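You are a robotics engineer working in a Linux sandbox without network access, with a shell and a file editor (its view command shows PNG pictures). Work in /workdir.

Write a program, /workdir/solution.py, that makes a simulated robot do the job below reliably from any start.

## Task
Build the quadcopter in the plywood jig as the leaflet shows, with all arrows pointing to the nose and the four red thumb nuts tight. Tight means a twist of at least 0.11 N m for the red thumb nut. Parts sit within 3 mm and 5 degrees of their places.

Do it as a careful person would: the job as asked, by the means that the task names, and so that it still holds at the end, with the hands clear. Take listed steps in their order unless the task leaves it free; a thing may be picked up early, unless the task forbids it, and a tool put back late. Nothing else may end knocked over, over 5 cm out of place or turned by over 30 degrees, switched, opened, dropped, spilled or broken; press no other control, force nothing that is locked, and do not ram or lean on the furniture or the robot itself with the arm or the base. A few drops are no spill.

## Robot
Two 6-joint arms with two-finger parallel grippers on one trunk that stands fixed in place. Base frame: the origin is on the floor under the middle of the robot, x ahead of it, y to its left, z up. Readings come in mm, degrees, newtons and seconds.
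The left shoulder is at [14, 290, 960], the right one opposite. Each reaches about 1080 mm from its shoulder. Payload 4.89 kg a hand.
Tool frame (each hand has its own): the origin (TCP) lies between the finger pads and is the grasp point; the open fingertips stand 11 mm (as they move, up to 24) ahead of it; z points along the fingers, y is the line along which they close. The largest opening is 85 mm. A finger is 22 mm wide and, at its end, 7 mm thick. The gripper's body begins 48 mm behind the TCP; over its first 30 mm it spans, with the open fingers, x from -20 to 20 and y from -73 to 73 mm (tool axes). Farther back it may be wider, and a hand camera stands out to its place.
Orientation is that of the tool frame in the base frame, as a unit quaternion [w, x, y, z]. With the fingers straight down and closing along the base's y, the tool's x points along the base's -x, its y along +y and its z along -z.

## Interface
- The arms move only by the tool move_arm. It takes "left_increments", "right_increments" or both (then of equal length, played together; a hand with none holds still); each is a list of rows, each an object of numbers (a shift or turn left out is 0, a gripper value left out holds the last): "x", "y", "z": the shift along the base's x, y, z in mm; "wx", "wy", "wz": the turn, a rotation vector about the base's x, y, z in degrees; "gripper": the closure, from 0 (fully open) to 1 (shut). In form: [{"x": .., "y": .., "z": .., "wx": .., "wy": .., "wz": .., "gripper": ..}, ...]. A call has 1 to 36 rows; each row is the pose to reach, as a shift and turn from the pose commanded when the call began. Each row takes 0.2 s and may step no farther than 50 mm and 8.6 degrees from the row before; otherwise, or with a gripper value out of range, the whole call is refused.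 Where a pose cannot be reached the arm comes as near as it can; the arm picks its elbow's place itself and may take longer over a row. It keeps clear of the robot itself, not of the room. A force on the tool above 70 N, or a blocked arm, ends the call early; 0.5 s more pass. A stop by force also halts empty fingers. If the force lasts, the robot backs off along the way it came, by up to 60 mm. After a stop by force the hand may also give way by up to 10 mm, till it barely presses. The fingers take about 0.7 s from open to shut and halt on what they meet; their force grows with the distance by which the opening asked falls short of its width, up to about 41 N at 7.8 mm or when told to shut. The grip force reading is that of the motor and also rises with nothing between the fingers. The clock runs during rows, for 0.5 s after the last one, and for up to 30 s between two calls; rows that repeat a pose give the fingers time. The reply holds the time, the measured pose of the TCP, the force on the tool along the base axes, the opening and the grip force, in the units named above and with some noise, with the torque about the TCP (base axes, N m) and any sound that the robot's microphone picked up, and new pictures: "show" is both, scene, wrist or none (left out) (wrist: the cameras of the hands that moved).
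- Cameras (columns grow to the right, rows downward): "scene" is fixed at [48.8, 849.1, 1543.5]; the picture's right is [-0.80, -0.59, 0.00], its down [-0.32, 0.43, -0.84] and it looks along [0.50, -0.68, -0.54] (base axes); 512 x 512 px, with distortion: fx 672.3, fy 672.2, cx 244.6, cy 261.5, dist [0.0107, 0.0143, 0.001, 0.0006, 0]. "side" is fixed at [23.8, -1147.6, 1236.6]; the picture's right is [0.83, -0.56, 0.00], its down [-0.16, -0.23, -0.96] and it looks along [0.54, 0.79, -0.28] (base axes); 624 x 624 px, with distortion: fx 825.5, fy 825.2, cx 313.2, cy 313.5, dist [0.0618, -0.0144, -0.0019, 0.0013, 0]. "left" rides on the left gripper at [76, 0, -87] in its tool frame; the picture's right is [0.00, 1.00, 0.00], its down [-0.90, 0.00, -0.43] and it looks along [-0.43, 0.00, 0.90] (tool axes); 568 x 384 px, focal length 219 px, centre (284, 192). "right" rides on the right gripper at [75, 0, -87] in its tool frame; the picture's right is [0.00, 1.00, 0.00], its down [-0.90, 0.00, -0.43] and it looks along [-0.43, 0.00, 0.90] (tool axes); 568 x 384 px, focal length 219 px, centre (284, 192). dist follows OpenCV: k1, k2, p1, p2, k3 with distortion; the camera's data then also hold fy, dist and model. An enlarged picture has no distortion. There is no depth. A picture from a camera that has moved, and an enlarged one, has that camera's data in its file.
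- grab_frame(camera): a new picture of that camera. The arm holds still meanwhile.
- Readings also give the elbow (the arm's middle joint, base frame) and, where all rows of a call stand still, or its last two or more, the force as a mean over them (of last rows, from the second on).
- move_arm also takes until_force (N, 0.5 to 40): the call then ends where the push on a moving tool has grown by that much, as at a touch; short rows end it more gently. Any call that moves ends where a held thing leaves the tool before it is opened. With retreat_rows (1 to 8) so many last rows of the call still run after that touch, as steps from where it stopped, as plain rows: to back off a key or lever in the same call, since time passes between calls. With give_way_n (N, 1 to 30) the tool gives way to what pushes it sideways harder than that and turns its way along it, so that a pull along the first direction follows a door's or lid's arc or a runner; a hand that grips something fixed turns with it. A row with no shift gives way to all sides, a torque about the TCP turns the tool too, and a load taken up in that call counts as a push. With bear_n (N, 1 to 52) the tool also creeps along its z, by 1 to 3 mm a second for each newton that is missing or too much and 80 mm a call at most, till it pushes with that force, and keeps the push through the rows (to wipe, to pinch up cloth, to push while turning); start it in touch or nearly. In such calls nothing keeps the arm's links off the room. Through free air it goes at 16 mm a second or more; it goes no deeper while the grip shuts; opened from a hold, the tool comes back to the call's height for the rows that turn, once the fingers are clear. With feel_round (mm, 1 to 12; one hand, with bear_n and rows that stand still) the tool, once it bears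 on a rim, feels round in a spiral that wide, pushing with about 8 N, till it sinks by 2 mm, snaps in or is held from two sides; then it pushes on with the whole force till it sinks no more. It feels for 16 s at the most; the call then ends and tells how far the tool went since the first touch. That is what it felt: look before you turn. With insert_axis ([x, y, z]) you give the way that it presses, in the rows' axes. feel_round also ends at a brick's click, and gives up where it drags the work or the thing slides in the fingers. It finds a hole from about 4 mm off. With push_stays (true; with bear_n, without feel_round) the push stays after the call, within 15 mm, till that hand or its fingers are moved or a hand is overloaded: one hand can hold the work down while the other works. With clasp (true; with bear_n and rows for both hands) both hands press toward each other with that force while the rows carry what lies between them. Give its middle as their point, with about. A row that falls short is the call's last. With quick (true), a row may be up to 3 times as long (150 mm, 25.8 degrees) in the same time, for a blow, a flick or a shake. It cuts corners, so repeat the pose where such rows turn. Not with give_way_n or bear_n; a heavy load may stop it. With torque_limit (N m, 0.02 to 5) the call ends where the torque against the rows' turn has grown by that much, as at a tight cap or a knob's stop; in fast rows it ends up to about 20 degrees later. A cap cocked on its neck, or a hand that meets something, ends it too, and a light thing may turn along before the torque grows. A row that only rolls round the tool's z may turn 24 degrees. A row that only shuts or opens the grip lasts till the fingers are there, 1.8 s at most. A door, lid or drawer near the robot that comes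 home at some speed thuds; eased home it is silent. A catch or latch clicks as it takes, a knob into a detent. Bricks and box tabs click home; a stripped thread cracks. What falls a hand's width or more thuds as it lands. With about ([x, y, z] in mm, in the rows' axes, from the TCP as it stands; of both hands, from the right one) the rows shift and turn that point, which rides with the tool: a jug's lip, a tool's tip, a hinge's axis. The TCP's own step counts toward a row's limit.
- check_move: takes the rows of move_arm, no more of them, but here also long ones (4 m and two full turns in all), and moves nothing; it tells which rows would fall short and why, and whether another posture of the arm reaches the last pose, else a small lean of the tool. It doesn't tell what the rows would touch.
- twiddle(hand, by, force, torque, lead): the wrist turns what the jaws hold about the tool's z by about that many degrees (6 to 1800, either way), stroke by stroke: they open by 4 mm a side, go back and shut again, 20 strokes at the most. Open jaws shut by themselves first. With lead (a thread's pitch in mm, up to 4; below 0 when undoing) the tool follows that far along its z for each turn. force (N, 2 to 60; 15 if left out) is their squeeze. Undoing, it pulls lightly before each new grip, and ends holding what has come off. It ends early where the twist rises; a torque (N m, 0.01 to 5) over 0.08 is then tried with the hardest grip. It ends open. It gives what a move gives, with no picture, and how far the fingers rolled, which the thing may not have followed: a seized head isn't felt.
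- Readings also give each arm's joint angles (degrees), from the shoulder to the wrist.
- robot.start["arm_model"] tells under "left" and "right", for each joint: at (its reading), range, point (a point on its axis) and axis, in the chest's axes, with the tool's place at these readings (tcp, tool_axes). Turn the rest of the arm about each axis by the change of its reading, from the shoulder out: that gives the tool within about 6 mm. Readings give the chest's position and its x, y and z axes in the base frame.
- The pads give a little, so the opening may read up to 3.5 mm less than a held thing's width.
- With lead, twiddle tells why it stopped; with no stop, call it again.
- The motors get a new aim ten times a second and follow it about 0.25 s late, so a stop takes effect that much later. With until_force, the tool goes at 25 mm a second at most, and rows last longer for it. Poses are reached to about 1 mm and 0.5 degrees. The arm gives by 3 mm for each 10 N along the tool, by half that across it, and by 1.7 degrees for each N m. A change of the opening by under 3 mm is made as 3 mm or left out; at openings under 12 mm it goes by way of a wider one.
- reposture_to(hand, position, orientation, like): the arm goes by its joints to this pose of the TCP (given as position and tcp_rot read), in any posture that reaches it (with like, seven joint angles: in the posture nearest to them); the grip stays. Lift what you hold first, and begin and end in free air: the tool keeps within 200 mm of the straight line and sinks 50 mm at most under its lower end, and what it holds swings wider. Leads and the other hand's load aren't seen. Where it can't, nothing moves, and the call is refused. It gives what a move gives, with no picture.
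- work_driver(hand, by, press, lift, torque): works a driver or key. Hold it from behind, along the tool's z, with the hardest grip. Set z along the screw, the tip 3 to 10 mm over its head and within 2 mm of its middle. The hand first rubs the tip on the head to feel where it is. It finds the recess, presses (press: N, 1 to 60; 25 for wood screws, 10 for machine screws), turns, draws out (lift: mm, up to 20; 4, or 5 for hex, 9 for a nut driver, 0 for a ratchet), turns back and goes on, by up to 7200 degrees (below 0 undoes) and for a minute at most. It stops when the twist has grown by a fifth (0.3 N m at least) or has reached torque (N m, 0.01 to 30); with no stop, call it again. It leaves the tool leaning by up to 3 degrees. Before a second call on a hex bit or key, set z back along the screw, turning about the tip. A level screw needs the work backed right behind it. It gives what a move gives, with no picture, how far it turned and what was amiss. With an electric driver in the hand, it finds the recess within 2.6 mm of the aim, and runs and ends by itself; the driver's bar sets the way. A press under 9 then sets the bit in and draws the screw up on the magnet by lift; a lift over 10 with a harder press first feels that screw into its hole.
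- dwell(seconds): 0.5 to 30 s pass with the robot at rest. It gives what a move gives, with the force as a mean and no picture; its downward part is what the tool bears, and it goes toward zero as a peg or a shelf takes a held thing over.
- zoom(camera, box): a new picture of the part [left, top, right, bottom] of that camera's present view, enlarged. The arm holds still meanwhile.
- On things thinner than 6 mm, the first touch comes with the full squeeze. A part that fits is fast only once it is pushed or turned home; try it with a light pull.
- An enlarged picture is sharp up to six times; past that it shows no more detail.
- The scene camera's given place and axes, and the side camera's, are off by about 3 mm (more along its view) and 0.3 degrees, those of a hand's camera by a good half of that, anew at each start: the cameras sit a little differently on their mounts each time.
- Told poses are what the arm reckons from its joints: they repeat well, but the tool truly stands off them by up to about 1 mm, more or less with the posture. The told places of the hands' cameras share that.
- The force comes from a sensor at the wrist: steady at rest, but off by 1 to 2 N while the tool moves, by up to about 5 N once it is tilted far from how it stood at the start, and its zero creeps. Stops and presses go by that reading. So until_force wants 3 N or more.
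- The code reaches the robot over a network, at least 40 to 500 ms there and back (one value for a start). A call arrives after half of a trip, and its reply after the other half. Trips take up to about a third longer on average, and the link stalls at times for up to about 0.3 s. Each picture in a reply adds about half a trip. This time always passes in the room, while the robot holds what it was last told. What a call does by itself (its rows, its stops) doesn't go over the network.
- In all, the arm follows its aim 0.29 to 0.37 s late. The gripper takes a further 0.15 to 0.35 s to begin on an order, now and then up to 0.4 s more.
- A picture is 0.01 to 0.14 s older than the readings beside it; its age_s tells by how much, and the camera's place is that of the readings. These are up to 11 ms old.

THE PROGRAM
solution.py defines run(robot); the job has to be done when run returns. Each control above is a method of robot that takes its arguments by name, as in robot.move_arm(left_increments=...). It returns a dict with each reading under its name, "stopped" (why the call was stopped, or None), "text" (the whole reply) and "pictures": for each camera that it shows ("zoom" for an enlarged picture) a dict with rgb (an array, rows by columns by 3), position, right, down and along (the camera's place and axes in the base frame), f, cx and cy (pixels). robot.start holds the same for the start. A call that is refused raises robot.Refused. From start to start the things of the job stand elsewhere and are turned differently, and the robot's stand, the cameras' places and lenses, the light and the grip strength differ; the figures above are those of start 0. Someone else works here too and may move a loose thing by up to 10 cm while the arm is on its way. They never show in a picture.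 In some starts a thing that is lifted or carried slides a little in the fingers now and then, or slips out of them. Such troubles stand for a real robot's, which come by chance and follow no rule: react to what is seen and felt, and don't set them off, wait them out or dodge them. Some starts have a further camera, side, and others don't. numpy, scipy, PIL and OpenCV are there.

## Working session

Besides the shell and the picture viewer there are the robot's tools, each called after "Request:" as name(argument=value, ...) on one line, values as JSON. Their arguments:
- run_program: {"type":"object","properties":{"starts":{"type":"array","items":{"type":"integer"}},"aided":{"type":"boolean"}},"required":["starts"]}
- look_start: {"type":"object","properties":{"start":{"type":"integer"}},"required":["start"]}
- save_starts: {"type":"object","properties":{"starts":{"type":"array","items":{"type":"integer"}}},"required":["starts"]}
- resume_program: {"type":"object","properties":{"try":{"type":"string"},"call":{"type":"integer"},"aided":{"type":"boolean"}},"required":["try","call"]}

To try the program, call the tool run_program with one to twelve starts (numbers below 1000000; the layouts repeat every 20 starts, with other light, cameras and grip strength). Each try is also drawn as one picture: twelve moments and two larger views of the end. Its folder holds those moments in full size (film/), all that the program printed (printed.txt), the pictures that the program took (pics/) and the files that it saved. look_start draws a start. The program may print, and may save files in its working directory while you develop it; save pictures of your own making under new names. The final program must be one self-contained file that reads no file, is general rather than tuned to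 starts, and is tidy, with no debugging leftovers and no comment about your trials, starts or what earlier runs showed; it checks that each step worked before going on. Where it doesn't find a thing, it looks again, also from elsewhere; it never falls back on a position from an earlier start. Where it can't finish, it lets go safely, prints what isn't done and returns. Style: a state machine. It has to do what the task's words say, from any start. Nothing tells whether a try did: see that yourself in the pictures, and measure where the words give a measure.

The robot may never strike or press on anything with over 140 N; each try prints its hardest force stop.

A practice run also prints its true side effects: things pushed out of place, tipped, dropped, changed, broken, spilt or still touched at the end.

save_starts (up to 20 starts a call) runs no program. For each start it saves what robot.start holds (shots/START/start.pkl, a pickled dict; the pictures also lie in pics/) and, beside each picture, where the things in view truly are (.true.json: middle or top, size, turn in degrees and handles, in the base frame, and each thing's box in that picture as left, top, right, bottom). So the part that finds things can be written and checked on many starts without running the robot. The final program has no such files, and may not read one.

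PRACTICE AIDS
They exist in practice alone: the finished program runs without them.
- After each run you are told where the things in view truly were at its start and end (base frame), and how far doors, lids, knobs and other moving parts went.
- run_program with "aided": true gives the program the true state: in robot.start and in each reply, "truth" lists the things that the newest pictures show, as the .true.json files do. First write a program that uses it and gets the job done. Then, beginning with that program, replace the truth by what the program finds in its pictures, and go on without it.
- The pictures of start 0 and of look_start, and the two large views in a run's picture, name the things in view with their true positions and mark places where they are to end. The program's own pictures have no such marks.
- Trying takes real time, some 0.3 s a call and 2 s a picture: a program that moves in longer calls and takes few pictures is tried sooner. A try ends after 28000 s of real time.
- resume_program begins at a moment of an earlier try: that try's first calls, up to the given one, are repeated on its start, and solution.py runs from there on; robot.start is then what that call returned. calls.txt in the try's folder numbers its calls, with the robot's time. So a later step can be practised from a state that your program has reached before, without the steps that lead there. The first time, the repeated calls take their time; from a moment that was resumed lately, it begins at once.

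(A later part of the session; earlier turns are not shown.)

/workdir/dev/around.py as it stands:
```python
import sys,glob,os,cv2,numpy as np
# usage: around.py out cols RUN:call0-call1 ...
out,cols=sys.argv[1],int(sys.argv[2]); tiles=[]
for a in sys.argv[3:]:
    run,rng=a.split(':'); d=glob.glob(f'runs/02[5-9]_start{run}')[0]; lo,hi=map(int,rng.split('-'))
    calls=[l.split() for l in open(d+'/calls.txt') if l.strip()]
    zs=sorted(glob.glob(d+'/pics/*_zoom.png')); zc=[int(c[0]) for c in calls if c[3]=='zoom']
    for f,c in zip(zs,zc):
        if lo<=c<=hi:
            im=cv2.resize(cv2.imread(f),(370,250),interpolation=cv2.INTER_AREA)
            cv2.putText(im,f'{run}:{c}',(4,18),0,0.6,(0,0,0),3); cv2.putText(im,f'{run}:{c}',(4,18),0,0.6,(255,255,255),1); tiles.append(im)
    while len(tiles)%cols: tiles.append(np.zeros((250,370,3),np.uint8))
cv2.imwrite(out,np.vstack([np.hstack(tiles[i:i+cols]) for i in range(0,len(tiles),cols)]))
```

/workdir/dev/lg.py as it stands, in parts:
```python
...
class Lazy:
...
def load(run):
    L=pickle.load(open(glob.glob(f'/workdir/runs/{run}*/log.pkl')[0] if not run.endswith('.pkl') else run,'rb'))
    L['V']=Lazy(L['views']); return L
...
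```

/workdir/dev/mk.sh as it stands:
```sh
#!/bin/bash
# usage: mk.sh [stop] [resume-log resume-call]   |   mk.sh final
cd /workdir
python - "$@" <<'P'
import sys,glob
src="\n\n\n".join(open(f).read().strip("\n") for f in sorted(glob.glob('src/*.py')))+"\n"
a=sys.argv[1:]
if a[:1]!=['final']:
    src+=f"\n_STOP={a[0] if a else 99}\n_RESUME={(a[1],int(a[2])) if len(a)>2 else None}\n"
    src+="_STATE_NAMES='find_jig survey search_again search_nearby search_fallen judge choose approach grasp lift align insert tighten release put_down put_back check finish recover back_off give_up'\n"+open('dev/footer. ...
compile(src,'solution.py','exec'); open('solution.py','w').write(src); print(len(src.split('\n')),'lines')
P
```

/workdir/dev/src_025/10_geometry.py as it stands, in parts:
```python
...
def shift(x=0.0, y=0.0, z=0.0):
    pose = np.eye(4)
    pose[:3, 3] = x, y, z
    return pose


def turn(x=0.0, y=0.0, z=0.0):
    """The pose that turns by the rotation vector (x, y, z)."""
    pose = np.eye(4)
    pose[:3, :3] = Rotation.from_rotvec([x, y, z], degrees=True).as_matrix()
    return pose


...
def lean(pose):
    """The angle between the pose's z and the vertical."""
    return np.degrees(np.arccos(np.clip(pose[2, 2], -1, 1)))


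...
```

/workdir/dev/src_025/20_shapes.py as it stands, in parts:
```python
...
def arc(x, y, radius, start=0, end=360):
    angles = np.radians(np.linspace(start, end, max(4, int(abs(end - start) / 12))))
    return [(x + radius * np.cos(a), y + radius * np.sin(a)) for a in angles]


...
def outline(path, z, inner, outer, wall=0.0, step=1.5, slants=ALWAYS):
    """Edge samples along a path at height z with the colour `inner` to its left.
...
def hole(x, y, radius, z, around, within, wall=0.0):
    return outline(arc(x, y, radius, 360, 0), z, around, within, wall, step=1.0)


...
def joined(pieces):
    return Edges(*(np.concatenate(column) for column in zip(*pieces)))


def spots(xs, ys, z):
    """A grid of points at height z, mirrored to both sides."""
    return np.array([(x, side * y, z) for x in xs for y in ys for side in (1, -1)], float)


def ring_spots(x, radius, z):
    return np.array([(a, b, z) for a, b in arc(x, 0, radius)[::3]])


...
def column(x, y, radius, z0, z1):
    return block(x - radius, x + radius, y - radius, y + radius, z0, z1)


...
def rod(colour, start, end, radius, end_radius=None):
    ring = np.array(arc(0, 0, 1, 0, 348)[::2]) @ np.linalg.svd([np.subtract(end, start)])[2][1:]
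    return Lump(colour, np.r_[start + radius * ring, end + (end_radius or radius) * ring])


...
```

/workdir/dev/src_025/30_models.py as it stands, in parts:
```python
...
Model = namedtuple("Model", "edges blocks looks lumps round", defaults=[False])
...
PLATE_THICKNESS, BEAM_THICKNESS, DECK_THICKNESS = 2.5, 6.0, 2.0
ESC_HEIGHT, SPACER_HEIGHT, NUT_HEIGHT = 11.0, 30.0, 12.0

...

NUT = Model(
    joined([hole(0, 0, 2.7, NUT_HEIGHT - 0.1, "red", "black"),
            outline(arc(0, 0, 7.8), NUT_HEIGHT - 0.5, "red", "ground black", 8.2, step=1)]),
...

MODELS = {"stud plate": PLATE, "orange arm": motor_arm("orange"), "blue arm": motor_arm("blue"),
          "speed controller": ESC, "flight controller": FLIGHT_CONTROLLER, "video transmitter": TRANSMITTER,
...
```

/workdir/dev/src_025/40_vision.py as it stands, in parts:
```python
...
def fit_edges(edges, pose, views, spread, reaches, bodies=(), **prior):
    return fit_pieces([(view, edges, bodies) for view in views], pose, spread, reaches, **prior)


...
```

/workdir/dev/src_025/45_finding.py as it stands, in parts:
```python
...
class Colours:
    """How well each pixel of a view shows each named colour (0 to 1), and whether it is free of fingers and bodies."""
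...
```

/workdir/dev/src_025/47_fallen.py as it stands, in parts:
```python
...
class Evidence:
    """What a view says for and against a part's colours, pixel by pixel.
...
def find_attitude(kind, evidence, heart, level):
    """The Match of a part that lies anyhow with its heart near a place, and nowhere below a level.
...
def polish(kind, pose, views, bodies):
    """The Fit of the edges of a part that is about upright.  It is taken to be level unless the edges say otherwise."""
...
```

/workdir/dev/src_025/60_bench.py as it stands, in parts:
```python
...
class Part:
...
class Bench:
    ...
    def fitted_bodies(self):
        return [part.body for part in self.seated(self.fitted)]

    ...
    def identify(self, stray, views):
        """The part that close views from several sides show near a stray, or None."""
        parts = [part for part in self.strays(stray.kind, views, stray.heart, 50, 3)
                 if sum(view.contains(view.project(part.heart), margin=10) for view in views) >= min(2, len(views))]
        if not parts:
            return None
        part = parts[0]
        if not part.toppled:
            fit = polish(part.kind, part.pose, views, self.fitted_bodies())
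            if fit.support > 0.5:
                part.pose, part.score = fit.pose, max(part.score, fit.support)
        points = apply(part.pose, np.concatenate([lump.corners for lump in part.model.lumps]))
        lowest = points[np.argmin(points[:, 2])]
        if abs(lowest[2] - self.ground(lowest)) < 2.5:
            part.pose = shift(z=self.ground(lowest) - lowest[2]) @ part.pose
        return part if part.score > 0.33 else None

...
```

```bash
cd /workdir && python - <<'E'
import re
p='src/30_models.py'; s=open(p).read()
old=s[s.index('NUT = Model(\n'):s.index('MODELS = {')]
new='''def nut_edges(rim):
    """The edges of a nut that stands on one end, with the upper rim of its knurl at this height."""
    return joined([hole(0, 0, 2.7, NUT_HEIGHT - 0.1, "red", "black"),
                   outline(arc(0, 0, 7.8), rim - 0.5, "red", "ground black", 8.2, step=1)])


NUT = Model(
    nut_edges(NUT_HEIGHT),
    [column(0, 0, 8, 0, NUT_HEIGHT)],
    [("red", ring_spots(0, 5.2, NUT_HEIGHT)), ("-red", ring_spots(0, 15, NUT_HEIGHT / 2)),
     ("pit", spots((0,), (0,), NUT_HEIGHT))],
    [rod("red", (0, 0, NUT_COLLAR), (0, 0, NUT_HEIGHT), 7.9), rod("red", (0, 0, 0), (0, 0, NUT_COLLAR), 5),
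     rod("pit", (0, 0, -0.1), (0, 0, NUT_HEIGHT + 0.1), 2.6)], round=True)

'''
s=s.replace('\n'+old,'\n\n'+new).replace('ESC_HEIGHT, SPACER_HEIGHT, NUT_HEIGHT = 11.0, 30.0, 12.0','ESC_HEIGHT, SPACER_HEIGHT, NUT_HEIGHT, NUT_COLLAR = 11.0, 30.0, 12.0, 3.0')
open(p,'w').write(s)
p='src/47_fallen.py'; s=open(p).read().rstrip('\n')
s+='''


def nut_on_end(heart, views, bodies):
    """The Fit of a nut that stands on either end.

    Its outline is much the same both ways, but upside down its bore ends above the knurl.
    """
    def fit_with(rim):
        start = shift(*heart) @ shift(z=(NUT_HEIGHT - NUT_COLLAR) / 2 - rim)
        return fit_edges(nut_edges(rim), start, views, (2, 2, 2, 0.1, 0.1, 4), (3, 2, 1.5, 1, 0.6, 0.4), bodies)

    upright, upturned = fit_with(NUT_HEIGHT), fit_with(NUT_HEIGHT - NUT_COLLAR)
    if upturned.support < upright.support + 0.03:
        return upright
    return upturned._replace(pose=upturned.pose @ shift(z=NUT_HEIGHT) @ turn(x=180))
'''
open(p,'w').write(s)
p='src/60_bench.py'; s=open(p).read()
old='''        part = parts[0]
        if not part.toppled:
            fit = polish(part.kind, part.pose, views, self.fitted_bodies())
'''
new='''        part, bodies = parts[0], self.fitted_bodies()
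        if part.kind == "thumb nut":
            fit = nut_on_end(part.heart, views, bodies)
            if fit.support > 0.65 and fit.count > 60:
                part.pose = fit.pose
        if not part.toppled:
            fit = polish(part.kind, part.pose, views, bodies)
'''
assert old in s; open(p,'w').write(s.replace(old,new))
E
sed -n 190,218p src/30_models.py
cd dev && cat > t85.py <<'E'
from lg import *
D=pickle.load(open('nutends.pkl','rb'))
for d in D:
    vs=[Lazy(d['views'])[i] for i in range(len(d['views']))]
    if d['tag']=='117:323' or d['tag'].startswith('021_start29:12'): continue
    ev=[Evidence('thumb nut',Colours(v),[]) for v in vs]
    p=Part('thumb nut',find_attitude('thumb nut',ev,d['point'],d['level']).pose)
    r=[]
    for sub in (vs,vs[:2],vs[1:],vs[::2],vs[:1],vs[1:2]):
        if not sub: continue
        f=nut_on_end(p.heart,sub,[]); r.append(f"{lean(f.pose):3.0f}/{f.support:.2f}{'*' if f.support>.65 and f.count>60 else ' '}")
    f=nut_on_end(p.heart,vs,[])
    print(f"{d['tag']:20s} true {d['tilt']:3d} colours {lean(p.pose):4.0f} |",' '.join(r),(Part('thumb nut',f.pose).middle-d['point']).round(1))
E
python t85.py
```

```text
            outline(arc(0, 0, 5.95), SPACER_HEIGHT, "grey", "grey", step=1),
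            outline(arc(0, 0, 5.95), 0.1, "grey", "grey", step=1, slants=WALL_IN_VIEW)]),
    [column(0, 0, 6, 0, SPACER_HEIGHT)],
    [("steel", ring_spots(0, 4.3, SPACER_HEIGHT)), ("pit", spots((0,), (0,), SPACER_HEIGHT)),
     ("-steel", ring_spots(0, 11, SPACER_HEIGHT)), ("-black", ring_spots(0, 11, SPACER_HEIGHT))],
    [rod("steel", (0, 0, 0), (0, 0, SPACER_HEIGHT), 6), rod("pit", (0, 0, -0.1), (0, 0, SPACER_HEIGHT + 0.1), 2.2)],
    round=True)


def nut_edges(rim):
    """The edges of a nut that stands on one end, with the upper rim of its knurl at this height."""
    return joined([hole(0, 0, 2.7, NUT_HEIGHT - 0.1, "red", "black"),
                   outline(arc(0, 0, 7.8), rim - 0.5, "red", "ground black", 8.2, step=1)])


NUT = Model(
    nut_edges(NUT_HEIGHT),
    [column(0, 0, 8, 0, NUT_HEIGHT)],
    [("red", ring_spots(0, 5.2, NUT_HEIGHT)), ("-red", ring_spots(0, 15, NUT_HEIGHT / 2)),
     ("pit", spots((0,), (0,), NUT_HEIGHT))],
    [rod("red", (0, 0, NUT_COLLAR), (0, 0, NUT_HEIGHT), 7.9), rod("red", (0, 0, 0), (0, 0, NUT_COLLAR), 5),
     rod("pit", (0, 0, -0.1), (0, 0, NUT_HEIGHT + 0.1), 2.6)], round=True)

MODELS = {"stud plate": PLATE, "orange arm": motor_arm("orange"), "blue arm": motor_arm("blue"),
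          "speed controller": ESC, "flight controller": FLIGHT_CONTROLLER, "video transmitter": TRANSMITTER,
          "camera pod": POD, "spacer": SPACER, "battery deck": DECK, "thumb nut": NUT}
# These may lie on a tray, a ledge or a slant: their usual height over the bench.
LONG_PARTS = {"stud plate": 13, "orange arm": 16, "blue arm": 16, "battery deck": 14}
NEARLY_SYMMETRIC = {"stud plate", "flight controller", "camera pod"}
021_start21:1022     true   0 colours  174 |   0/0.90*   0/0.89*   0/0.97*   0/0.89*   0/0.85*   0/0.95* [-0.2 -1.1 -1.5]
021_start21:1069     true   0 colours  175 |   0/0.78*   0/0.90*   0/0.95*   0/0.74*   0/0.88*   0/0.92* [-0.3 -1.2 -1.9]
021_start22:445      true   0 colours    5 |   0/0.80*   0/0.78*   0/0.95*   0/0.79*   0/0.88*   0/0.95* [-0.6 -1.1  0.3]
021_start29:167      true   0 colours    5 |   0/0.79*   0/0.90*   0/0.74*   0/0.70*   0/0.80*   0/0.89* [-0.9  0.3  0.1]
021_start29:633      true   0 colours   17 |   0/0.70*   0/0.61    0/0.79*   0/0.62    0/0.53  180/0.76* [-0.7  0.4  0.3]
021_start29:1303     true 180 colours  117 | 180/0.49  180/0.31  180/0.74* 180/0.42  180/0.06  180/0.61  [-0.9  0.8  0.4]
021_start29:1309     true 180 colours  120 | 180/0.40    0/0.17  180/0.60  180/0.45    0/0.00    0/0.33  [-0.9  0.8 -0. ]
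021_start33:1035     true   0 colours    7 |   0/0.97*   0/0.94*   0/1.00*   0/0.96*   0/0.92*   0/1.00  [ 0.9  0.3 -1.1]
021_start33:1220     true   0 colours  169 |   0/0.79*   0/0.67*   0/0.97*   0/0.72*   0/0.44    0/0.94* [ 1.3 -0.1 -0.6]
021_start33:1332     true   0 colours  109 |   0/0.81*   0/0.70*   0/0.89*   0/0.81*   0/0.62    0/0.79* [ 1.1  0.4 -0.8]
023_start1013:429    true   0 colours    1 |   0/0.95*   0/0.92*   0/0.95*   0/0.95*   0/0.89*   0/0.94* [-0.8 -0.3 -0.5]
023_start1018:251    true   0 colours    6 |   0/0.93*   0/0.91*   0/0.96*   0/0.92*   0/0.86*   0/0.92* [ 0.7 -0.6  0.1]
023_start1018:513    true 180 colours  179 | 180/0.92* 180/0.89* 180/0.95* 180/0.93* 180/0.89* 180/0.91* [-0.6 -0.7 -1.1]
023_start1018:533    true  90 colours   88 |   0/0.49    0/0.42  180/0.60    0/0.51    0/0.39    0/0.48  [-0.1  0.5 -2.2]
023_start1018:553    true   0 colours    6 |   0/0.92*   0/0.93*   0/0.95*   0/0.92*   0/0.88*   0/0.95* [ 0.8 -0.6  0. ]
023_start1018:597    true   0 colours    2 |   0/0.91*   0/0.90*   0/0.92*   0/0.92*   0/0.89*   0/0.91* [ 0.3 -0.3 -0.2]
023_start46:394      true   0 colours    1 |   0/0.93*   0/0.91*   0/0.96*   0/0.93*   0/0.88*   0/0.92* [-0.8 -1.1 -0.2]
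023_start46:413      true  90 colours   95 |   0/0.52    0/0.58    0/0.50    0/0.56    0/0.64    0/0.50  [-0.3  0.8 -1.3]
023_start46:432      true  90 colours   93 |   0/0.55    0/0.48    0/0.45    0/0.61    0/0.65*   0/0.38  [ 0.9  0.6 -1.5]
023_start46:451      true   0 colours    5 |   0/0.95*   0/0.91*   0/0.96*   0/0.95*   0/0.89*   0/0.94* [ 0.3 -1.4 -0.1]
024_start1021:478    true   0 colours    9 |   0/0.93*   0/0.90*   0/0.96*   0/0.93*   0/0.89*   0/0.95* [ 1.2 -0.6 -0.1]
024_start1025:958    true   0 colours    2 |   0/0.80*   0/0.90*   0/0.95*   0/0.74*   0/0.86*   0/0.92* [ 0.8 -0.  -0.5]
024_start1025:1029   true   0 colours  108 |   0/0.77*   0/0.78*   0/0.88*   0/0.71*   0/0.71*   0/0.94* [ 0.1  0.9 -0.7]
024_start1025:1053   true   0 colours   19 |   0/0.72*   0/0.83*   0/0.80*   0/0.64    0/0.71*   0/0.97* [ 0.3  1.1 -0.8]
024_start1030:782    true   0 colours    1 |   0/0.90*   0/0.88*   0/0.93*   0/0.92*   0/0.86*   0/0.91* [ 1.2  0.1 -1. ]
024_start1030:788    true   0 colours    4 |   0/0.91*   0/0.89*   0/0.92*   0/0.91*   0/0.88*   0/0.89* [ 1.1  0.2 -0.6]
024_start1030:855    true   0 colours    2 |   0/0.86*   0/0.89*   0/0.93*   0/0.89*   0/0.88*   0/0.89* [ 1.2  0.  -0.9]
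024_start1032:677    true  93 colours   99 |   0/0.44    0/0.45  180/0.44  180/0.44    0/0.47    0/0.52  [-2.2 -1.1 -2.2]
024_start1032:778    true   0 colours    9 |   0/0.74*   0/0.74*   0/0.76*   0/0.74*   0/0.74*   0/0.76* [-0.  -0.7 -1. ]
024_start1032:846    true  90 colours   86 |   0/0.39    0/0.39    0/0.44  180/0.35    0/0.30    0/0.48  [-1.6 -0.1 -2.9]
024_start1032:926    true  90 colours   88 |   0/0.40    0/0.43    0/0.43  180/0.39  180/0.39    0/0.48  [-1.6 -0.1 -3.1]
024_start1036:439    true   0 colours    3 |   0/0.93*   0/0.92*   0/0.97*   0/0.92*   0/0.89*   0/0.97* [ 1.7 -0.1 -0.8]
024_start71:401      true   0 colours    1 |   0/0.94*   0/0.91*   0/0.98*   0/0.93*   0/0.88*   0/0.94* [-0.3  0.6 -1.2]
119:411              true   0 colours    2 |   0/0.92*   0/0.91*   0/0.96*   0/0.95*   0/0.89*   0/0.94* [ 0.2 -0.1 -1.8]
119:446              true   0 colours    4 |   0/0.96*   0/0.95*   0/1.00*   0/0.95*   0/0.91*   0/1.00* [ 0.2 -0.1 -2. ]
119:481              true   0 colours    6 |   0/0.95*   0/0.92*   0/0.98*   0/0.96*   0/0.92*   0/0.97* [ 0.2  0.1 -1.9]
119:429              true  90 colours   92 |   0/0.49    0/0.48    0/0.49    0/0.60    0/0.64  180/0.36  [ 0.4  0.3 -1.8]
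101:409              true   0 colours    4 |   0/0.92*   0/0.89*   0/0.94*   0/0.92*   0/0.89*   0/0.89* [ 0.1 -0.  -2. ]
101:463              true   0 colours    3 |   0/0.90*   0/0.87*   0/0.93*   0/0.89*   0/0.82*   0/0.92* [ 0.1 -0.2 -1.4]
108:366              true 180 colours  176 | 180/0.71* 180/0.91* 180/0.64  180/0.70* 180/0.88* 180/0.94* [0.3 0.2 1.5]
117:359              true   0 colours    9 |   0/0.93*   0/0.92*   0/0.95*   0/0.94*   0/0.89*   0/0.94* [ 0.3 -0.  -2.1]
```

```bash
cd /workdir && sed -i 's/fit.support > 0.65 and fit.count > 60/fit.support > 0.65 and fit.count > 100/' src/60_bench.py && cat dev/exp_recover.py; ls -ld --time-style=full-iso runs/025_start100 runs/025_start109 runs/026_start110 runs/026_start119; grep END runs/024*/debug.txt
```

```text
#TEMP injected drops.  _DROP: kind -> chance; _SKIP: don't recover, only record
import random as _rnd
_INJ = dict(row=None, rng=None, done=set(), n=0)
_DROPCFG = dict(chance={'stud plate': .3, 'orange arm': .25, 'blue arm': .25, 'spacer': .25, 'thumb nut': .3}, default=.35)
_lift0 = Builder.lift
def _lift(self):
    if _INJ['rng'] is None: _INJ['rng'] = _rnd.Random((_CUR['start'] or 0) * 7 + 1)
    r = _INJ['rng']; _INJ['row'] = None; key = len(self.bench.fitted)
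    if (_CUR['start'] or 0) >= 1000 and key not in _INJ['done'] and self.seat and r.random() < _DROPCFG['chance'].get(self.part.kind, _DROPCFG['default']):
        far = norm(difference(self.plan.goal, self.plan.start)[:2])
        _INJ['row'] = r.randint(2, 8 + int(far / 17)); 
    _INJ['done'].add(key)
    return _lift0(self)
Builder.lift = _lift
_play0 = Hand.play
def _play(self, poses, opening=None, **o):
    k = _INJ['row']
    if k is None or not self.held_width: return _play0(self, poses, opening, **o)
    if o: _INJ['row'] = None; return _play0(self, poses, opening, **o)
    if k >= len(poses): _INJ['row'] -= len(poses); return _play0(self, poses, opening, **o)
    _INJ['row'] = None; poses = (list(poses) + [poses[-1]] * 3)[:k + 3]
    rows = [dict(zip(("x", "y", "z", "wx", "wy", "wz"), difference(p, self.aim).round(3).tolist())) for p in poses[:36]]
    rows[min(k, len(rows) - 1)]['gripper'] = float(np.clip(1 - (self.held_width + 7) / 85, 0, 1))
    rep = self.note(self.robot.move_arm(**{f"{self.side}_increments": rows})); self.lose_track()
    _p('INJECT', _CUR['b'].part.kind, 'hand', place(self.pose)); _INJ['n'] += 1; _INJ['just'] = True
    raise Dropped
Hand.play = _play
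_give_up0 = Builder.give_up
def _give_up(self, trouble):
    if (_CUR['start'] or 0) < 1000 or self.held is not None or not self.bench or 'blocked' in trouble or not self.bench.next_seats(): return _give_up0(self, trouble)
    seat = self.bench.next_seats()[0]; _p('SKIPPING', seat.kind, trouble)
    if seat.kind == 'stud plate': return _give_up0(self, trouble)
    self.bench.fitted.append(seat); self.tries.clear()
    P = [p for p in self.bench.loose if p.kind == seat.kind]
    if len(P) > sum(s.kind == seat.kind for s in self.bench.empty_seats()): self.bench.loose.remove(max(P, key=lambda p: p.fallen))
    return self.choose
Builder.give_up = _give_up
_choose0 = Builder.choose
def _choose(self):
    _INJ.setdefault('t0', _time.time())
    if _time.time() - _INJ['t0'] > 4200: _p('TIME IS UP'); return self.finish
    return _choose0(self)
Builder.choose = _choose
drwxr-xr-x 4 agent agent 4096 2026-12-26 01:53:35.607891541 +0000 runs/025_start100
drwxr-xr-x 4 agent agent 4096 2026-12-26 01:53:39.779891694 +0000 runs/025_start109
drwxr-xr-x 4 agent agent 4096 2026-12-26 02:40:37.619994683 +0000 runs/026_start110
drwxr-xr-x 4 agent agent 4096 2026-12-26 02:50:40.236016709 +0000 runs/026_start119
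runs/024_start1021/debug.txt:[520 1663] END fitted 18 real 2773 cpu 127 MB 263
runs/024_start1025/debug.txt:[1066 2671] END fitted 18 real 3371 cpu 602 MB 407
runs/024_start1030/debug.txt:[1166 2560] END fitted 18 real 3401 cpu 492 MB 433
runs/024_start1032/debug.txt:[936 2564] END fitted 18 real 3255 cpu 431 MB 354
runs/024_start1036/debug.txt:[515 1728] END fitted 18 real 2779 cpu 135 MB 318
runs/024_start1039/debug.txt:[601 1971] END fitted 18 real 3073 cpu 149 MB 297
runs/024_start62/debug.txt:[396 1552] END fitted 18 real 2726 cpu 84 MB 200
runs/024_start63/debug.txt:[453 1472] END fitted 18 real 2657 cpu 97 MB 275
runs/024_start67/debug.txt:[456 1496] END fitted 18 real 2736 cpu 91 MB 216
runs/024_start71/debug.txt:[485 1584] END fitted 18 real 2644 cpu 127 MB 239
```

```bash
cd /workdir && sed -e "s/^_DROPCFG = .*/_DROPCFG = dict(chance={'thumb nut': 1.0}, default=0.0)/" dev/exp_recover.py > dev/exp_nutdrop.py && EXP=nutdrop dev/mk.sh 99 && grep -n "_DROPCFG =" solution.py
```

```text
2411 lines
2371:_DROPCFG = dict(chance={'thumb nut': 1.0}, default=0.0)
```

Request:
run_program(starts=[1041,1046,1048,1052,1057,1059], aided=true)

```text
start 1041: the program ran to its end; ended at 2186 s after 888 calls; force stops 0; side effects: none; picture: runs/027_start1041/film.png
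truly, at the start (base frame, mm): stud plate middle [854.0, -52.0, 777.0], turned 162.0 degrees; orange motor arm middle [652.0, 361.0, 767.0], turned -99.0 degrees; orange motor arm middle [792.0, 370.0, 771.0], turned -91.0 degrees; blue motor arm middle [743.0, 380.0, 771.0], turned -92.0 degrees; blue motor arm middle [873.0, 374.0, 771.0], turned -95.0 degrees; battery deck middle [863.0, -203.0, 756.0], turned -90.0 degrees; speed controller middle [691.0, -54.0, 745.0], turned -123.0 degrees; flight controller middle [726.0, -138.0, 745.0], turned -90.0 degrees; camera pod middle [617.0, -165.0, 752.0], turned -90.0 degrees; video transmitter middle [829.0, -290.0, 756.0], turned -97.0 degrees; frame spacer middle [616.0, 211.0, 755.0], turned -14.0 degrees; frame spacer middle [614.0, 103.0, 755.0], turned 128.0 degrees; frame spacer middle [725.0, -263.0, 755.0], turned -166.0 degrees; frame spacer middle [644.0, 67.0, 755.0], turned 115.0 degrees; red thumb nut middle [605.0, -16.0, 746.0], turned -101.0 degrees; red thumb nut middle [606.0, -117.0, 746.0], turned -172.0 degrees
truly, at the end (base frame, mm): stud plate middle [785.0, 130.0, 784.0], turned -90.0 degrees; orange motor arm middle [721.0, 194.0, 778.0], turned 135.0 degrees; orange motor arm middle [721.0, 66.0, 778.0], turned -135.0 degrees; blue motor arm middle [850.0, 193.0, 778.0], turned 44.0 degrees; blue motor arm middle [849.0, 66.0, 778.0], turned -45.0 degrees; battery deck middle [785.0, 130.0, 801.0], turned -90.0 degrees; speed controller middle [790.0, 130.0, 774.0], turned -90.0 degrees; flight controller middle [785.0, 130.0, 784.0], turned -90.0 degrees; camera pod middle [716.0, 130.0, 775.0], turned -90.0 degrees; video transmitter middle [864.0, 130.0, 779.0], turned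 -90.0 degrees; frame spacer middle [753.0, 98.0, 784.0], turned 27.0 degrees; frame spacer middle [753.0, 162.0, 784.0], turned 97.0 degrees; frame spacer middle [818.0, 162.0, 784.0], turned -74.0 degrees; frame spacer middle [817.0, 98.0, 784.0], turned 114.0 degrees; red thumb nut middle [753.0, 162.0, 807.0], turned -166.0 degrees; red thumb nut middle [753.0, 98.0, 807.0], turned -144.0 degrees
The quadcopter is built and its four thumb nuts are tight.

start 1046: the program ran to its end; ended at 1710 s after 565 calls; force stops 0; side effects: none; picture: runs/027_start1046/film.png
truly, at the start (base frame, mm): stud plate middle [659.0, -60.0, 778.0], turned 48.0 degrees; orange motor arm middle [865.0, 438.0, 771.0], turned -141.0 degrees; orange motor arm middle [923.0, 316.0, 771.0], turned -136.0 degrees; blue motor arm middle [696.0, 388.0, 761.0], turned 37.0 degrees; blue motor arm middle [969.0, 270.0, 771.0], turned -137.0 degrees; battery deck middle [541.0, -109.0, 756.0], turned -137.0 degrees; speed controller middle [556.0, 89.0, 745.0], turned -139.0 degrees; flight controller middle [460.0, 128.0, 745.0], turned -88.0 degrees; camera pod middle [591.0, -270.0, 752.0], turned -36.0 degrees; video transmitter middle [333.0, 9.0, 756.0], turned 96.0 degrees; frame spacer middle [422.0, 2.0, 755.0], turned 146.0 degrees; frame spacer middle [524.0, 135.0, 755.0], turned -134.0 degrees; frame spacer middle [491.0, 183.0, 755.0], turned 21.0 degrees; frame spacer middle [472.0, -21.0, 755.0], turned -14.0 degrees; red thumb nut middle [455.0, 60.0, 746.0], turned -125.0 degrees; red thumb nut middle [487.0, 20.0, 746.0], turned -136.0 degrees
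truly, at the end (base frame, mm): stud plate middle [718.0, 173.0, 784.0], turned -135.0 degrees; orange motor arm middle [717.0, 264.0, 778.0], turned 90.0 degrees; orange motor arm middle [627.0, 173.0, 778.0], turned -179.0 degrees; blue motor arm middle [808.0, 174.0, 778.0], turned 1.0 degrees; blue motor arm middle [718.0, 83.0, 778.0], turned -90.0 degrees; battery deck middle [717.0, 173.0, 801.0], turned -135.0 degrees; speed controller middle [721.0, 170.0, 774.0], turned -134.0 degrees; flight controller middle [718.0, 173.0, 784.0], turned -134.0 degrees; camera pod middle [668.0, 221.0, 775.0], turned -134.0 degrees; video transmitter middle [774.0, 118.0, 779.0], turned -134.0 degrees; frame spacer middle [717.0, 219.0, 784.0], turned 86.0 degrees; frame spacer middle [718.0, 128.0, 784.0], turned 158.0 degrees; frame spacer middle [762.0, 174.0, 784.0], turned 23.0 degrees; frame spacer middle [672.0, 173.0, 784.0], turned 26.0 degrees; red thumb nut middle [717.0, 219.0, 807.0], turned -149.0 degrees; red thumb nut middle [763.0, 174.0, 807.0], turned -106.0 degrees
The quadcopter is built and its four thumb nuts are tight.

start 1048: the program ran to its end; ended at 1672 s after 541 calls; force stops 0; side effects: none; picture: runs/027_start1048/film.png
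truly, at the start (base frame, mm): stud plate middle [741.0, -215.0, 776.0], turned -79.0 degrees; orange motor arm middle [632.0, 244.0, 761.0], turned -91.0 degrees; orange motor arm middle [829.0, 227.0, 771.0], turned -91.0 degrees; blue motor arm middle [765.0, 227.0, 771.0], turned -89.0 degrees; blue motor arm middle [894.0, 227.0, 771.0], turned -92.0 degrees; battery deck middle [863.0, -353.0, 756.0], turned -90.0 degrees; speed controller middle [755.0, -214.0, 745.0], turned -99.0 degrees; flight controller middle [681.0, -330.0, 745.0], turned 87.0 degrees; camera pod middle [675.0, -422.0, 752.0], turned -90.0 degrees; video transmitter middle [761.0, -438.0, 756.0], turned -90.0 degrees; frame spacer middle [618.0, -234.0, 755.0], turned -29.0 degrees; frame spacer middle [631.0, -144.0, 755.0], turned -24.0 degrees; frame spacer middle [755.0, -350.0, 755.0], turned -92.0 degrees; frame spacer middle [907.0, -436.0, 755.0], turned -9.0 degrees; red thumb nut middle [731.0, -392.0, 746.0], turned -155.0 degrees; red thumb nut middle [637.0, -100.0, 746.0], turned 59.0 degrees
truly, at the end (base frame, mm): stud plate middle [785.0, -20.0, 784.0], turned -90.0 degrees; orange motor arm middle [720.0, 44.0, 778.0], turned 136.0 degrees; orange motor arm middle [721.0, -85.0, 778.0], turned -135.0 degrees; blue motor arm middle [848.0, 44.0, 778.0], turned 45.0 degrees; blue motor arm middle [850.0, -83.0, 778.0], turned -44.0 degrees; battery deck middle [785.0, -20.0, 801.0], turned -90.0 degrees; speed controller middle [790.0, -20.0, 774.0], turned -90.0 degrees; flight controller middle [785.0, -20.0, 784.0], turned -90.0 degrees; camera pod middle [716.0, -21.0, 775.0], turned -90.0 degrees; video transmitter middle [864.0, -19.0, 779.0], turned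 -89.0 degrees; frame spacer middle [753.0, 12.0, 784.0], turned -64.0 degrees; frame spacer middle [817.0, 12.0, 784.0], turned 14.0 degrees; frame spacer middle [753.0, -52.0, 784.0], turned -46.0 degrees; frame spacer middle [817.0, -52.0, 784.0], turned -12.0 degrees; red thumb nut middle [753.0, -52.0, 807.0], turned -25.0 degrees; red thumb nut middle [817.0, -52.0, 807.0], turned 88.0 degrees
The quadcopter is built and its four thumb nuts are tight.

start 1052: the program ran to its end; ended at 1531 s after 470 calls; force stops 0; side effects: none; picture: runs/027_start1052/film.png
truly, at the start (base frame, mm): stud plate middle [913.0, -237.0, 778.0], turned -90.0 degrees; orange motor arm middle [699.0, 101.0, 767.0], turned 101.0 degrees; orange motor arm middle [879.0, 227.0, 771.0], turned -91.0 degrees; blue motor arm middle [718.0, 318.0, 771.0], turned -78.0 degrees; blue motor arm middle [944.0, 227.0, 771.0], turned -92.0 degrees; battery deck middle [913.0, -353.0, 756.0], turned -90.0 degrees; speed controller middle [783.0, -193.0, 745.0], turned -89.0 degrees; flight controller middle [770.0, -369.0, 744.0], turned -44.0 degrees; camera pod middle [691.0, -241.0, 752.0], turned 165.0 degrees; video transmitter middle [813.0, -455.0, 756.0], turned 126.0 degrees; frame spacer middle [889.0, -167.0, 755.0], turned -88.0 degrees; frame spacer middle [655.0, -197.0, 755.0], turned -8.0 degrees; frame spacer middle [677.0, -20.0, 755.0], turned -134.0 degrees; frame spacer middle [674.0, -82.0, 755.0], turned -130.0 degrees; red thumb nut middle [700.0, -391.0, 746.0], turned 82.0 degrees; red thumb nut middle [1098.0, -217.0, 746.0], turned 172.0 degrees
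truly, at the end (base frame, mm): stud plate middle [835.0, -20.0, 784.0], turned -90.0 degrees; orange motor arm middle [770.0, 44.0, 778.0], turned 136.0 degrees; orange motor arm middle [771.0, -85.0, 778.0], turned -134.0 degrees; blue motor arm middle [898.0, 44.0, 778.0], turned 46.0 degrees; blue motor arm middle [899.0, -84.0, 778.0], turned -45.0 degrees; battery deck middle [835.0, -20.0, 801.0], turned -90.0 degrees; speed controller middle [840.0, -20.0, 774.0], turned -90.0 degrees; flight controller middle [835.0, -20.0, 784.0], turned -90.0 degrees; camera pod middle [767.0, -21.0, 775.0], turned -89.0 degrees; video transmitter middle [914.0, -19.0, 779.0], turned -89.0 degrees; frame spacer middle [866.0, 12.0, 784.0], turned -132.0 degrees; frame spacer middle [803.0, -52.0, 784.0], turned 37.0 degrees; frame spacer middle [803.0, 12.0, 784.0], turned 167.0 degrees; frame spacer middle [867.0, -52.0, 784.0], turned 169.0 degrees; red thumb nut middle [803.0, -52.0, 807.0], turned -172.0 degrees; red thumb nut middle [867.0, 12.0, 807.0], turned 31.0 degrees
The quadcopter is built and its four thumb nuts are tight.

start 1057: the program ran to its end; ended at 1506 s after 472 calls; force stops 0; side effects: none; picture: runs/027_start1057/film.png
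truly, at the start (base frame, mm): stud plate middle [852.0, -170.0, 777.0], turned 165.0 degrees; orange motor arm middle [684.0, 184.0, 769.0], turned 112.0 degrees; orange motor arm middle [829.0, 277.0, 771.0], turned -91.0 degrees; blue motor arm middle [765.0, 277.0, 771.0], turned -89.0 degrees; blue motor arm middle [902.0, 261.0, 771.0], turned -98.0 degrees; battery deck middle [882.0, -309.0, 756.0], turned -83.0 degrees; speed controller middle [681.0, -138.0, 745.0], turned -47.0 degrees; flight controller middle [637.0, -233.0, 744.0], turned 157.0 degrees; camera pod middle [730.0, -226.0, 752.0], turned -62.0 degrees; video transmitter middle [727.0, -364.0, 756.0], turned 12.0 degrees; frame spacer middle [922.0, 92.0, 755.0], turned 83.0 degrees; frame spacer middle [842.0, -395.0, 755.0], turned 146.0 degrees; frame spacer middle [724.0, -294.0, 755.0], turned 28.0 degrees; frame spacer middle [749.0, -161.0, 755.0], turned -117.0 degrees; red thumb nut middle [633.0, -355.0, 746.0], turned -151.0 degrees; red thumb nut middle [905.0, -394.0, 746.0], turned 152.0 degrees
truly, at the end (base frame, mm): stud plate middle [785.0, 30.0, 784.0], turned -90.0 degrees; orange motor arm middle [721.0, 94.0, 778.0], turned 135.0 degrees; orange motor arm middle [720.0, -34.0, 778.0], turned -135.0 degrees; blue motor arm middle [849.0, 94.0, 778.0], turned 45.0 degrees; blue motor arm middle [848.0, -35.0, 778.0], turned -46.0 degrees; battery deck middle [785.0, 30.0, 801.0], turned -90.0 degrees; speed controller middle [790.0, 30.0, 774.0], turned -90.0 degrees; flight controller middle [785.0, 30.0, 784.0], turned -90.0 degrees; camera pod middle [717.0, 30.0, 775.0], turned -90.0 degrees; video transmitter middle [864.0, 30.0, 779.0], turned -90.0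 degrees; frame spacer middle [817.0, 62.0, 784.0], turned 172.0 degrees; frame spacer middle [753.0, 62.0, 784.0], turned 114.0 degrees; frame spacer middle [817.0, -2.0, 784.0], turned -23.0 degrees; frame spacer middle [753.0, -2.0, 784.0], turned -68.0 degrees; red thumb nut middle [817.0, 62.0, 807.0], turned -116.0 degrees; red thumb nut middle [753.0, 62.0, 807.0], turned -171.0 degrees
The quadcopter is built and its four thumb nuts are tight.

start 1059: the program ran to its end; ended at 2065 s after 584 calls; force stops 0; side effects: none; picture: runs/027_start1059/film.png
truly, at the start (base frame, mm): stud plate middle [841.0, 12.0, 776.0], turned -108.0 degrees; orange motor arm middle [666.0, 276.0, 761.0], turned -87.0 degrees; orange motor arm middle [879.0, 327.0, 771.0], turned -91.0 degrees; blue motor arm middle [781.0, 400.0, 771.0], turned -43.0 degrees; blue motor arm middle [944.0, 327.0, 771.0], turned -92.0 degrees; battery deck middle [922.0, -263.0, 756.0], turned -87.0 degrees; speed controller middle [743.0, -100.0, 745.0], turned -70.0 degrees; flight controller middle [751.0, -178.0, 745.0], turned -70.0 degrees; camera pod middle [662.0, -25.0, 752.0], turned -136.0 degrees; video transmitter middle [727.0, -292.0, 756.0], turned -128.0 degrees; frame spacer middle [681.0, -108.0, 755.0], turned 112.0 degrees; frame spacer middle [667.0, 124.0, 755.0], turned 30.0 degrees; frame spacer middle [845.0, -343.0, 755.0], turned -117.0 degrees; frame spacer middle [803.0, -229.0, 755.0], turned -153.0 degrees; red thumb nut middle [1036.0, -101.0, 746.0], turned 0.0 degrees; red thumb nut middle [799.0, -275.0, 746.0], turned -117.0 degrees
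truly, at the end (base frame, mm): stud plate middle [835.0, 80.0, 784.0], turned -90.0 degrees; orange motor arm middle [771.0, 16.0, 778.0], turned -135.0 degrees; orange motor arm middle [771.0, 144.0, 778.0], turned 135.0 degrees; blue motor arm middle [900.0, 143.0, 778.0], turned 44.0 degrees; blue motor arm middle [899.0, 15.0, 778.0], turned -46.0 degrees; battery deck middle [835.0, 80.0, 801.0], turned -91.0 degrees; speed controller middle [840.0, 80.0, 774.0], turned -90.0 degrees; flight controller middle [835.0, 80.0, 784.0], turned -90.0 degrees; camera pod middle [767.0, 81.0, 775.0], turned -91.0 degrees; video transmitter middle [914.0, 79.0, 779.0], turned -91.0 degrees; frame spacer middle [804.0, 112.0, 784.0], turned 98.0 degrees; frame spacer middle [803.0, 48.0, 784.0], turned 120.0 degrees; frame spacer middle [868.0, 112.0, 784.0], turned -68.0 degrees; frame spacer middle [867.0, 48.0, 784.0], turned -169.0 degrees; red thumb nut middle [867.0, 112.0, 807.0], turned -64.0 degrees; red thumb nut middle [803.0, 112.0, 807.0], turned -4.0 degrees
The quadcopter is built and its four thumb nuts are tight.
```

```bash
cd /workdir && cp dev/final_025.py solution.py; for d in runs/027_*; do echo "--- $d"; grep -E "INJECT|identify|recover|SKIP|END|give_up|search_again|search_nearby|REFUSED|Trace" $d/debug.txt | cut -c1-150; done
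```

```text
--- runs/027_start1041
[169  341] search_nearby
[324  651] INJECT thumb nut hand [624.7  -87.43 855.15]
[324  651] recover
[333  662]     identify 0.91 at [173. 236.  -5.] lean 0 err [-0.4  1.1 -1. ] true tilt 0
[367  876] INJECT thumb nut hand [788.54 100.87 860.33]
[367  876] recover
[376  887]     identify None
[382  897]     identify None
[391  910]     identify None
[397  920]     identify None
[406  934]     identify None
[412  943]     identify None
[422  966]     identify None
[428  975]     identify None
[438  995]     identify 0.48 at [ 8. 41.  8.] lean 91 err [ 23.8  -8.2 -47.9] true tilt 0
[444 1005]     identify None
[457 1030]     identify None
[463 1040]     identify None
[473 1059]     identify None
[479 1069]     identify 0.39 at [ 8. 41.  8.] lean 93 err [ 23.7  -8.3 -47.7] true tilt 0
[492 1094]     identify 0.35 at [ 9. 41.  8.] lean 84 err [ 22.8  -8.1 -47.7] true tilt 0
[506 1126]     identify 0.40 at [ 8. 41.  8.] lean 96 err [ 23.6  -7.5 -47.4] true tilt 0
[520 1156]     identify None
[532 1176]     identify None
[538 1185]     identify None
[588 1452] INJECT thumb nut hand [604.09 -16.77 799.9 ]
[588 1452] recover
[598 1466]     identify 0.89 at [180. 146.  -5.] lean 0 err [ 0.2 -0.9  0.6] true tilt 0
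[626 1662] search_again
[638 1677] search_again
[675 1740] search_again
[684 1776]     identify None
[690 1786]     identify None
[700 1808]     identify 0.39 at [ 23. -16.   2.] lean 113 err [  9.4 -16.9 -52. ] true tilt 0
[706 1818]     identify None
[715 1832]     identify 0.37 at [ 22. -16.  -0.] lean 62 err [ 10.3 -16.2 -54.7] true tilt 0
[721 1842]     identify 0.36 at [23. 16.  3.] lean 114 err [  9.2  15.6 -51.8] true tilt 0
[730 1856]     identify None
[736 1866]     identify 0.35 at [15.  8.  3.] lean 104 err [ 17.2  23.3 -51.9] true tilt 0
[746 1889]     identify None
[752 1898]     identify None
[762 1919]     identify None
[771 1935]     identify 0.39 at [26.  8.  3.] lean 113 err [  5.5  23.2 -51.5] true tilt 0
[777 1945]     identify 0.38 at [ 8. 40.  8.] lean 92 err [ 23.7  -8.1 -46.4] true tilt 0
[787 1967]     identify None
[793 1976]     identify None
[803 1998]     identify None
[809 2008]     identify None
[823 2040]     identify None
[833 2061]     identify 0.42 at [ 8. 39.  8.] lean 91 err [ 23.5  -7.1 -46.5] true tilt 0
[842 2074]     identify 0.41 at [ 9. 39.  8.] lean 87 err [ 23.   -7.4 -46.5] true tilt 0
[865 2116] search_again
[887 2160] search_again
[887 2160] give_up the thumb nut cannot be taken
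[887 2160] SKIPPING thumb nut the thumb nut cannot be taken
[888 2186] END fitted 18 real 2952 cpu 360 MB 334
--- runs/027_start1046
[ 98  193] recover
[108  208]     identify 0.69 at [ 171. -125.    9.] lean 5 err [ 0.2  0.  -0.6] true tilt 5
[128  250] search_nearby
[176  340] recover
[185  351]     identify 0.72 at [169. 194.  -8.] lean 180 err [ 0.8 -0.8  0.5] true tilt 180
[209  412]     identify 0.46 at [-15. -90.  20.] lean 90 err [ 1.3 -0.1  0.3] true tilt 90
[375  752] INJECT thumb nut hand [528.54 103.61 858.12]
[375  752] recover
[384  764]     identify 0.87 at [ 97. 227.  -6.] lean 0 err [ 0.8 -0.2  0.6] true tilt 0
[417  970] INJECT thumb nut hand [670.57 123.67 860.91]
[417  970] recover
[426  982]     identify 0.85 at [ 10. 107.   6.] lean 0 err [ 0.3 -0.4  1.2] true tilt 0
[459 1190] INJECT thumb nut hand [561.94 253.43 856.17]
[459 1190] recover
[468 1200]     identify 0.89 at [182. -24.  -4.] lean 92 err [-113.3   98.9  -58.4] true tilt 0
[482 1238]     identify 0.88 at [164.  33.  -4.] lean 94 err [-140.    45.   -58.2] true tilt 0
[499 1287]     identify 0.83 at [15. 90.  6.] lean 0 err [-73.  -99.7 -48.3] true tilt 0
[530 1492] INJECT thumb nut hand [724.65 -77.79 799.74]
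[530 1492] recover
[540 1512]     identify 0.88 at [-180.  174.   -6.] lean 0 err [ -38.1 -251.7  -60.7] true tilt 0
[565 1710] END fitted 18 real 2732 cpu 146 MB 275
--- runs/027_start1048
[105  190] search_nearby
[135  252] recover
[144  265]     identify 0.71 at [  -8. -257.   11.] lean 90 err [ 0.2  0.7 -0.5] true tilt 90
[161  315]     identify 0.72 at [ 44. 179.  14.] lean 6 err [ 0.6  0.7 -0.4] true tilt 5
[180  358] search_again
[355  705] INJECT thumb nut hand [754.69  10.27 861.99]
[355  705] recover
[367  721]     identify 0.94 at [29. -6. 58.] lean 0 err [121.   84.1  62.9] true tilt 0
[400  926] INJECT thumb nut hand [803.97 -38.51 861.02]
[400  926] recover
[409  938]     identify 0.80 at [-11.  56.   6.] lean 0 err [160.7  23.6  11.9] true tilt 0
[442 1146] INJECT thumb nut hand [ 747.56 -155.68  860.71]
[442 1146] recover
[451 1158]     identify 0.88 at [ 41. 170.  -6.] lean 0 err [ 2.1 -0.7  0. ] true tilt 0
[484 1364] INJECT thumb nut hand [715.92 -79.74 859.99]
[484 1364] recover
[493 1375]     identify 0.94 at [86. 63.  6.] lean 0 err [ 1.5 -0.8  0.2] true tilt 0
[493 1375] search_again
[516 1476]     identify 0.91 at [-15.  91.   6.] lean 0 err [ 1.9 -0.5  0.2] true tilt 0
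[541 1672] END fitted 18 real 2784 cpu 235 MB 297
--- runs/027_start1052
[ 94  194] recover
[104  210]     identify 0.80 at [ 118. -344.   19.] lean 0 err [-1.1 -1.3 -0.5] true tilt 0
[312  639] INJECT thumb nut hand [ 774.4  -248.53  858.1 ]
[312  639] recover
[321  650]     identify 0.91 at [ 62. 264.  -6.] lean 0 err [ 70.1 108.    0.3] true tilt 0
[354  861] INJECT thumb nut hand [ 752.91 -212.49  859.58]
[354  861] recover
[363  872]     identify 0.91 at [ 92. 229.  -6.] lean 0 err [-0.8  0.9  0.4] true tilt 0
[396 1077] INJECT thumb nut hand [ 678.26 -157.48  856.79]
[396 1077] recover
[405 1089]     identify 0.90 at [157. 138.  -6.] lean 0 err [-124.8 -105.7  -60.6] true tilt 0
[470 1531] END fitted 18 real 2598 cpu 102 MB 296
--- runs/027_start1057
[300  595] INJECT thumb nut hand [ 796.53 -241.75  857.59]
[300  595] recover
[309  606]     identify 0.84 at [ 88. 331.  -6.] lean 0 err [ 0.9  0.2 -0.3] true tilt 0
[353  845] INJECT thumb nut hand [617.61 -79.28 798.3 ]
[353  845] recover
[363  857]     identify 0.92 at [167. 110.  -6.] lean 0 err [-135.2 -141.5  -61.2] true tilt 0
[396 1068] INJECT thumb nut hand [ 766.4  -113.42  859.98]
[396 1068] recover
[405 1080]     identify 0.93 at [ 33. 178.  -6.] lean 0 err [  -2.1 -209.5  -61.6] true tilt 0
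[438 1293] INJECT thumb nut hand [ 675.76 -258.39  856.72]
[438 1293] recover
[447 1302]     identify 0.91 at [124. 325.  -6.] lean 0 err [ 1.5  0.8 -0.2] true tilt 0
[472 1506] END fitted 18 real 2548 cpu 103 MB 251
--- runs/027_start1059
[167  364] search_nearby
[179  384]     identify 0.94 at [167.  74.   0.] lean 0 err [-0.9  0.   0.8] true tilt 0
[316  697] INJECT thumb nut hand [802.6   47.86 861.58]
[316  697] recover
[328  715]     identify 0.68 at [41. 66.  8.] lean 92 err [-0.3 -0.5 -0.2] true tilt 90
[362  974] INJECT thumb nut hand [793.02 -48.34 860.39]
[362  974] recover
[371  987]     identify 0.92 at [ 63. 159.  -6.] lean 0 err [-22.6 -92.8 -13.9] true tilt 90
[451 1533] search_again
[463 1568] search_again
[521 1718]     identify 0.92 at [105. -35.   8.] lean 89 err [-0.5 -0.3  0.5] true tilt 90
[539 1791]     identify 0.85 at [-10. -91.   8.] lean 91 err [ 0.5 -0.4  0.6] true tilt 90
[557 1845]     identify 0.89 at [105.  -0.   6.] lean 0 err [0.4 0.2 0.8] true tilt 0
[584 2065] END fitted 18 real 3007 cpu 251 MB 286
```

```bash
cd /workdir && grep -E "INJECT" runs/027_*/debug.txt | wc -l; sed -n '/^\[367/,/^\[589/p' runs/027_start1041/debug.txt | grep -E "strays|identify|==|choose" | cut -c1-220 | sed -n 18,32p; python dev/around.py v/a.png 3 1041:433-438 1041:475-479 1041:828-833
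```

```text
20
[422  966]     identify None
[428  975]     strays thumb nut v [185, 186, 187] 2s 
[428  975]     identify None
[432  986]     strays thumb nut v [188, 189] 3s 0.50 at [28. 69. -4.] lean 89 err [  4.2 -35.5 -60.2] true tilt 0 | 0.48 at [30. 64.  2.] lean 99 err [  1.9 -30.9 -53.7] true tilt 0 | 0.42 at [31. 47. 34.] lean 66 err [ 
[438  995]     strays thumb nut v [190, 191, 192] 2s 0.48 at [ 8. 41.  9.] lean 91 err [ 23.8  -8.2 -46.4] true tilt 0
[438  995]     identify 0.48 at [ 8. 41.  8.] lean 91 err [ 23.8  -8.2 -47.9] true tilt 0
[444 1005]     strays thumb nut v [193, 194, 195] 2s 
[444 1005]     identify None
[447 1010]     strays thumb nut v [196, 197] 0s 
[451 1020]     strays thumb nut v [198, 199] 3s 0.79 at [24. 49. 38.] lean 106 err [  8.4 -16.5 -18. ] true tilt 0 | 0.77 at [ 1. 37. -3.] lean 110 err [ 31.   -3.8 -58.4] true tilt 0 | 0.59 at [ 2.  9. -1.] lean 55 err 
[457 1030]     strays thumb nut v [200, 201, 202] 2s 
[457 1030]     identify None
[463 1040]     strays thumb nut v [203, 204, 205] 2s 
[463 1040]     identify None
[467 1051]     strays thumb nut v [206, 207] 1s 0.59 at [-3. 61. -2.] lean 124 err [ 35.5 -27.5 -57.7] true tilt 0 | 0.58 at [21. 41. 40.] lean 24 err [ 10.7  -8.2 -15.9] true tilt 0 | 0.41 at [181. 111.  44.] lean 101 e
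```

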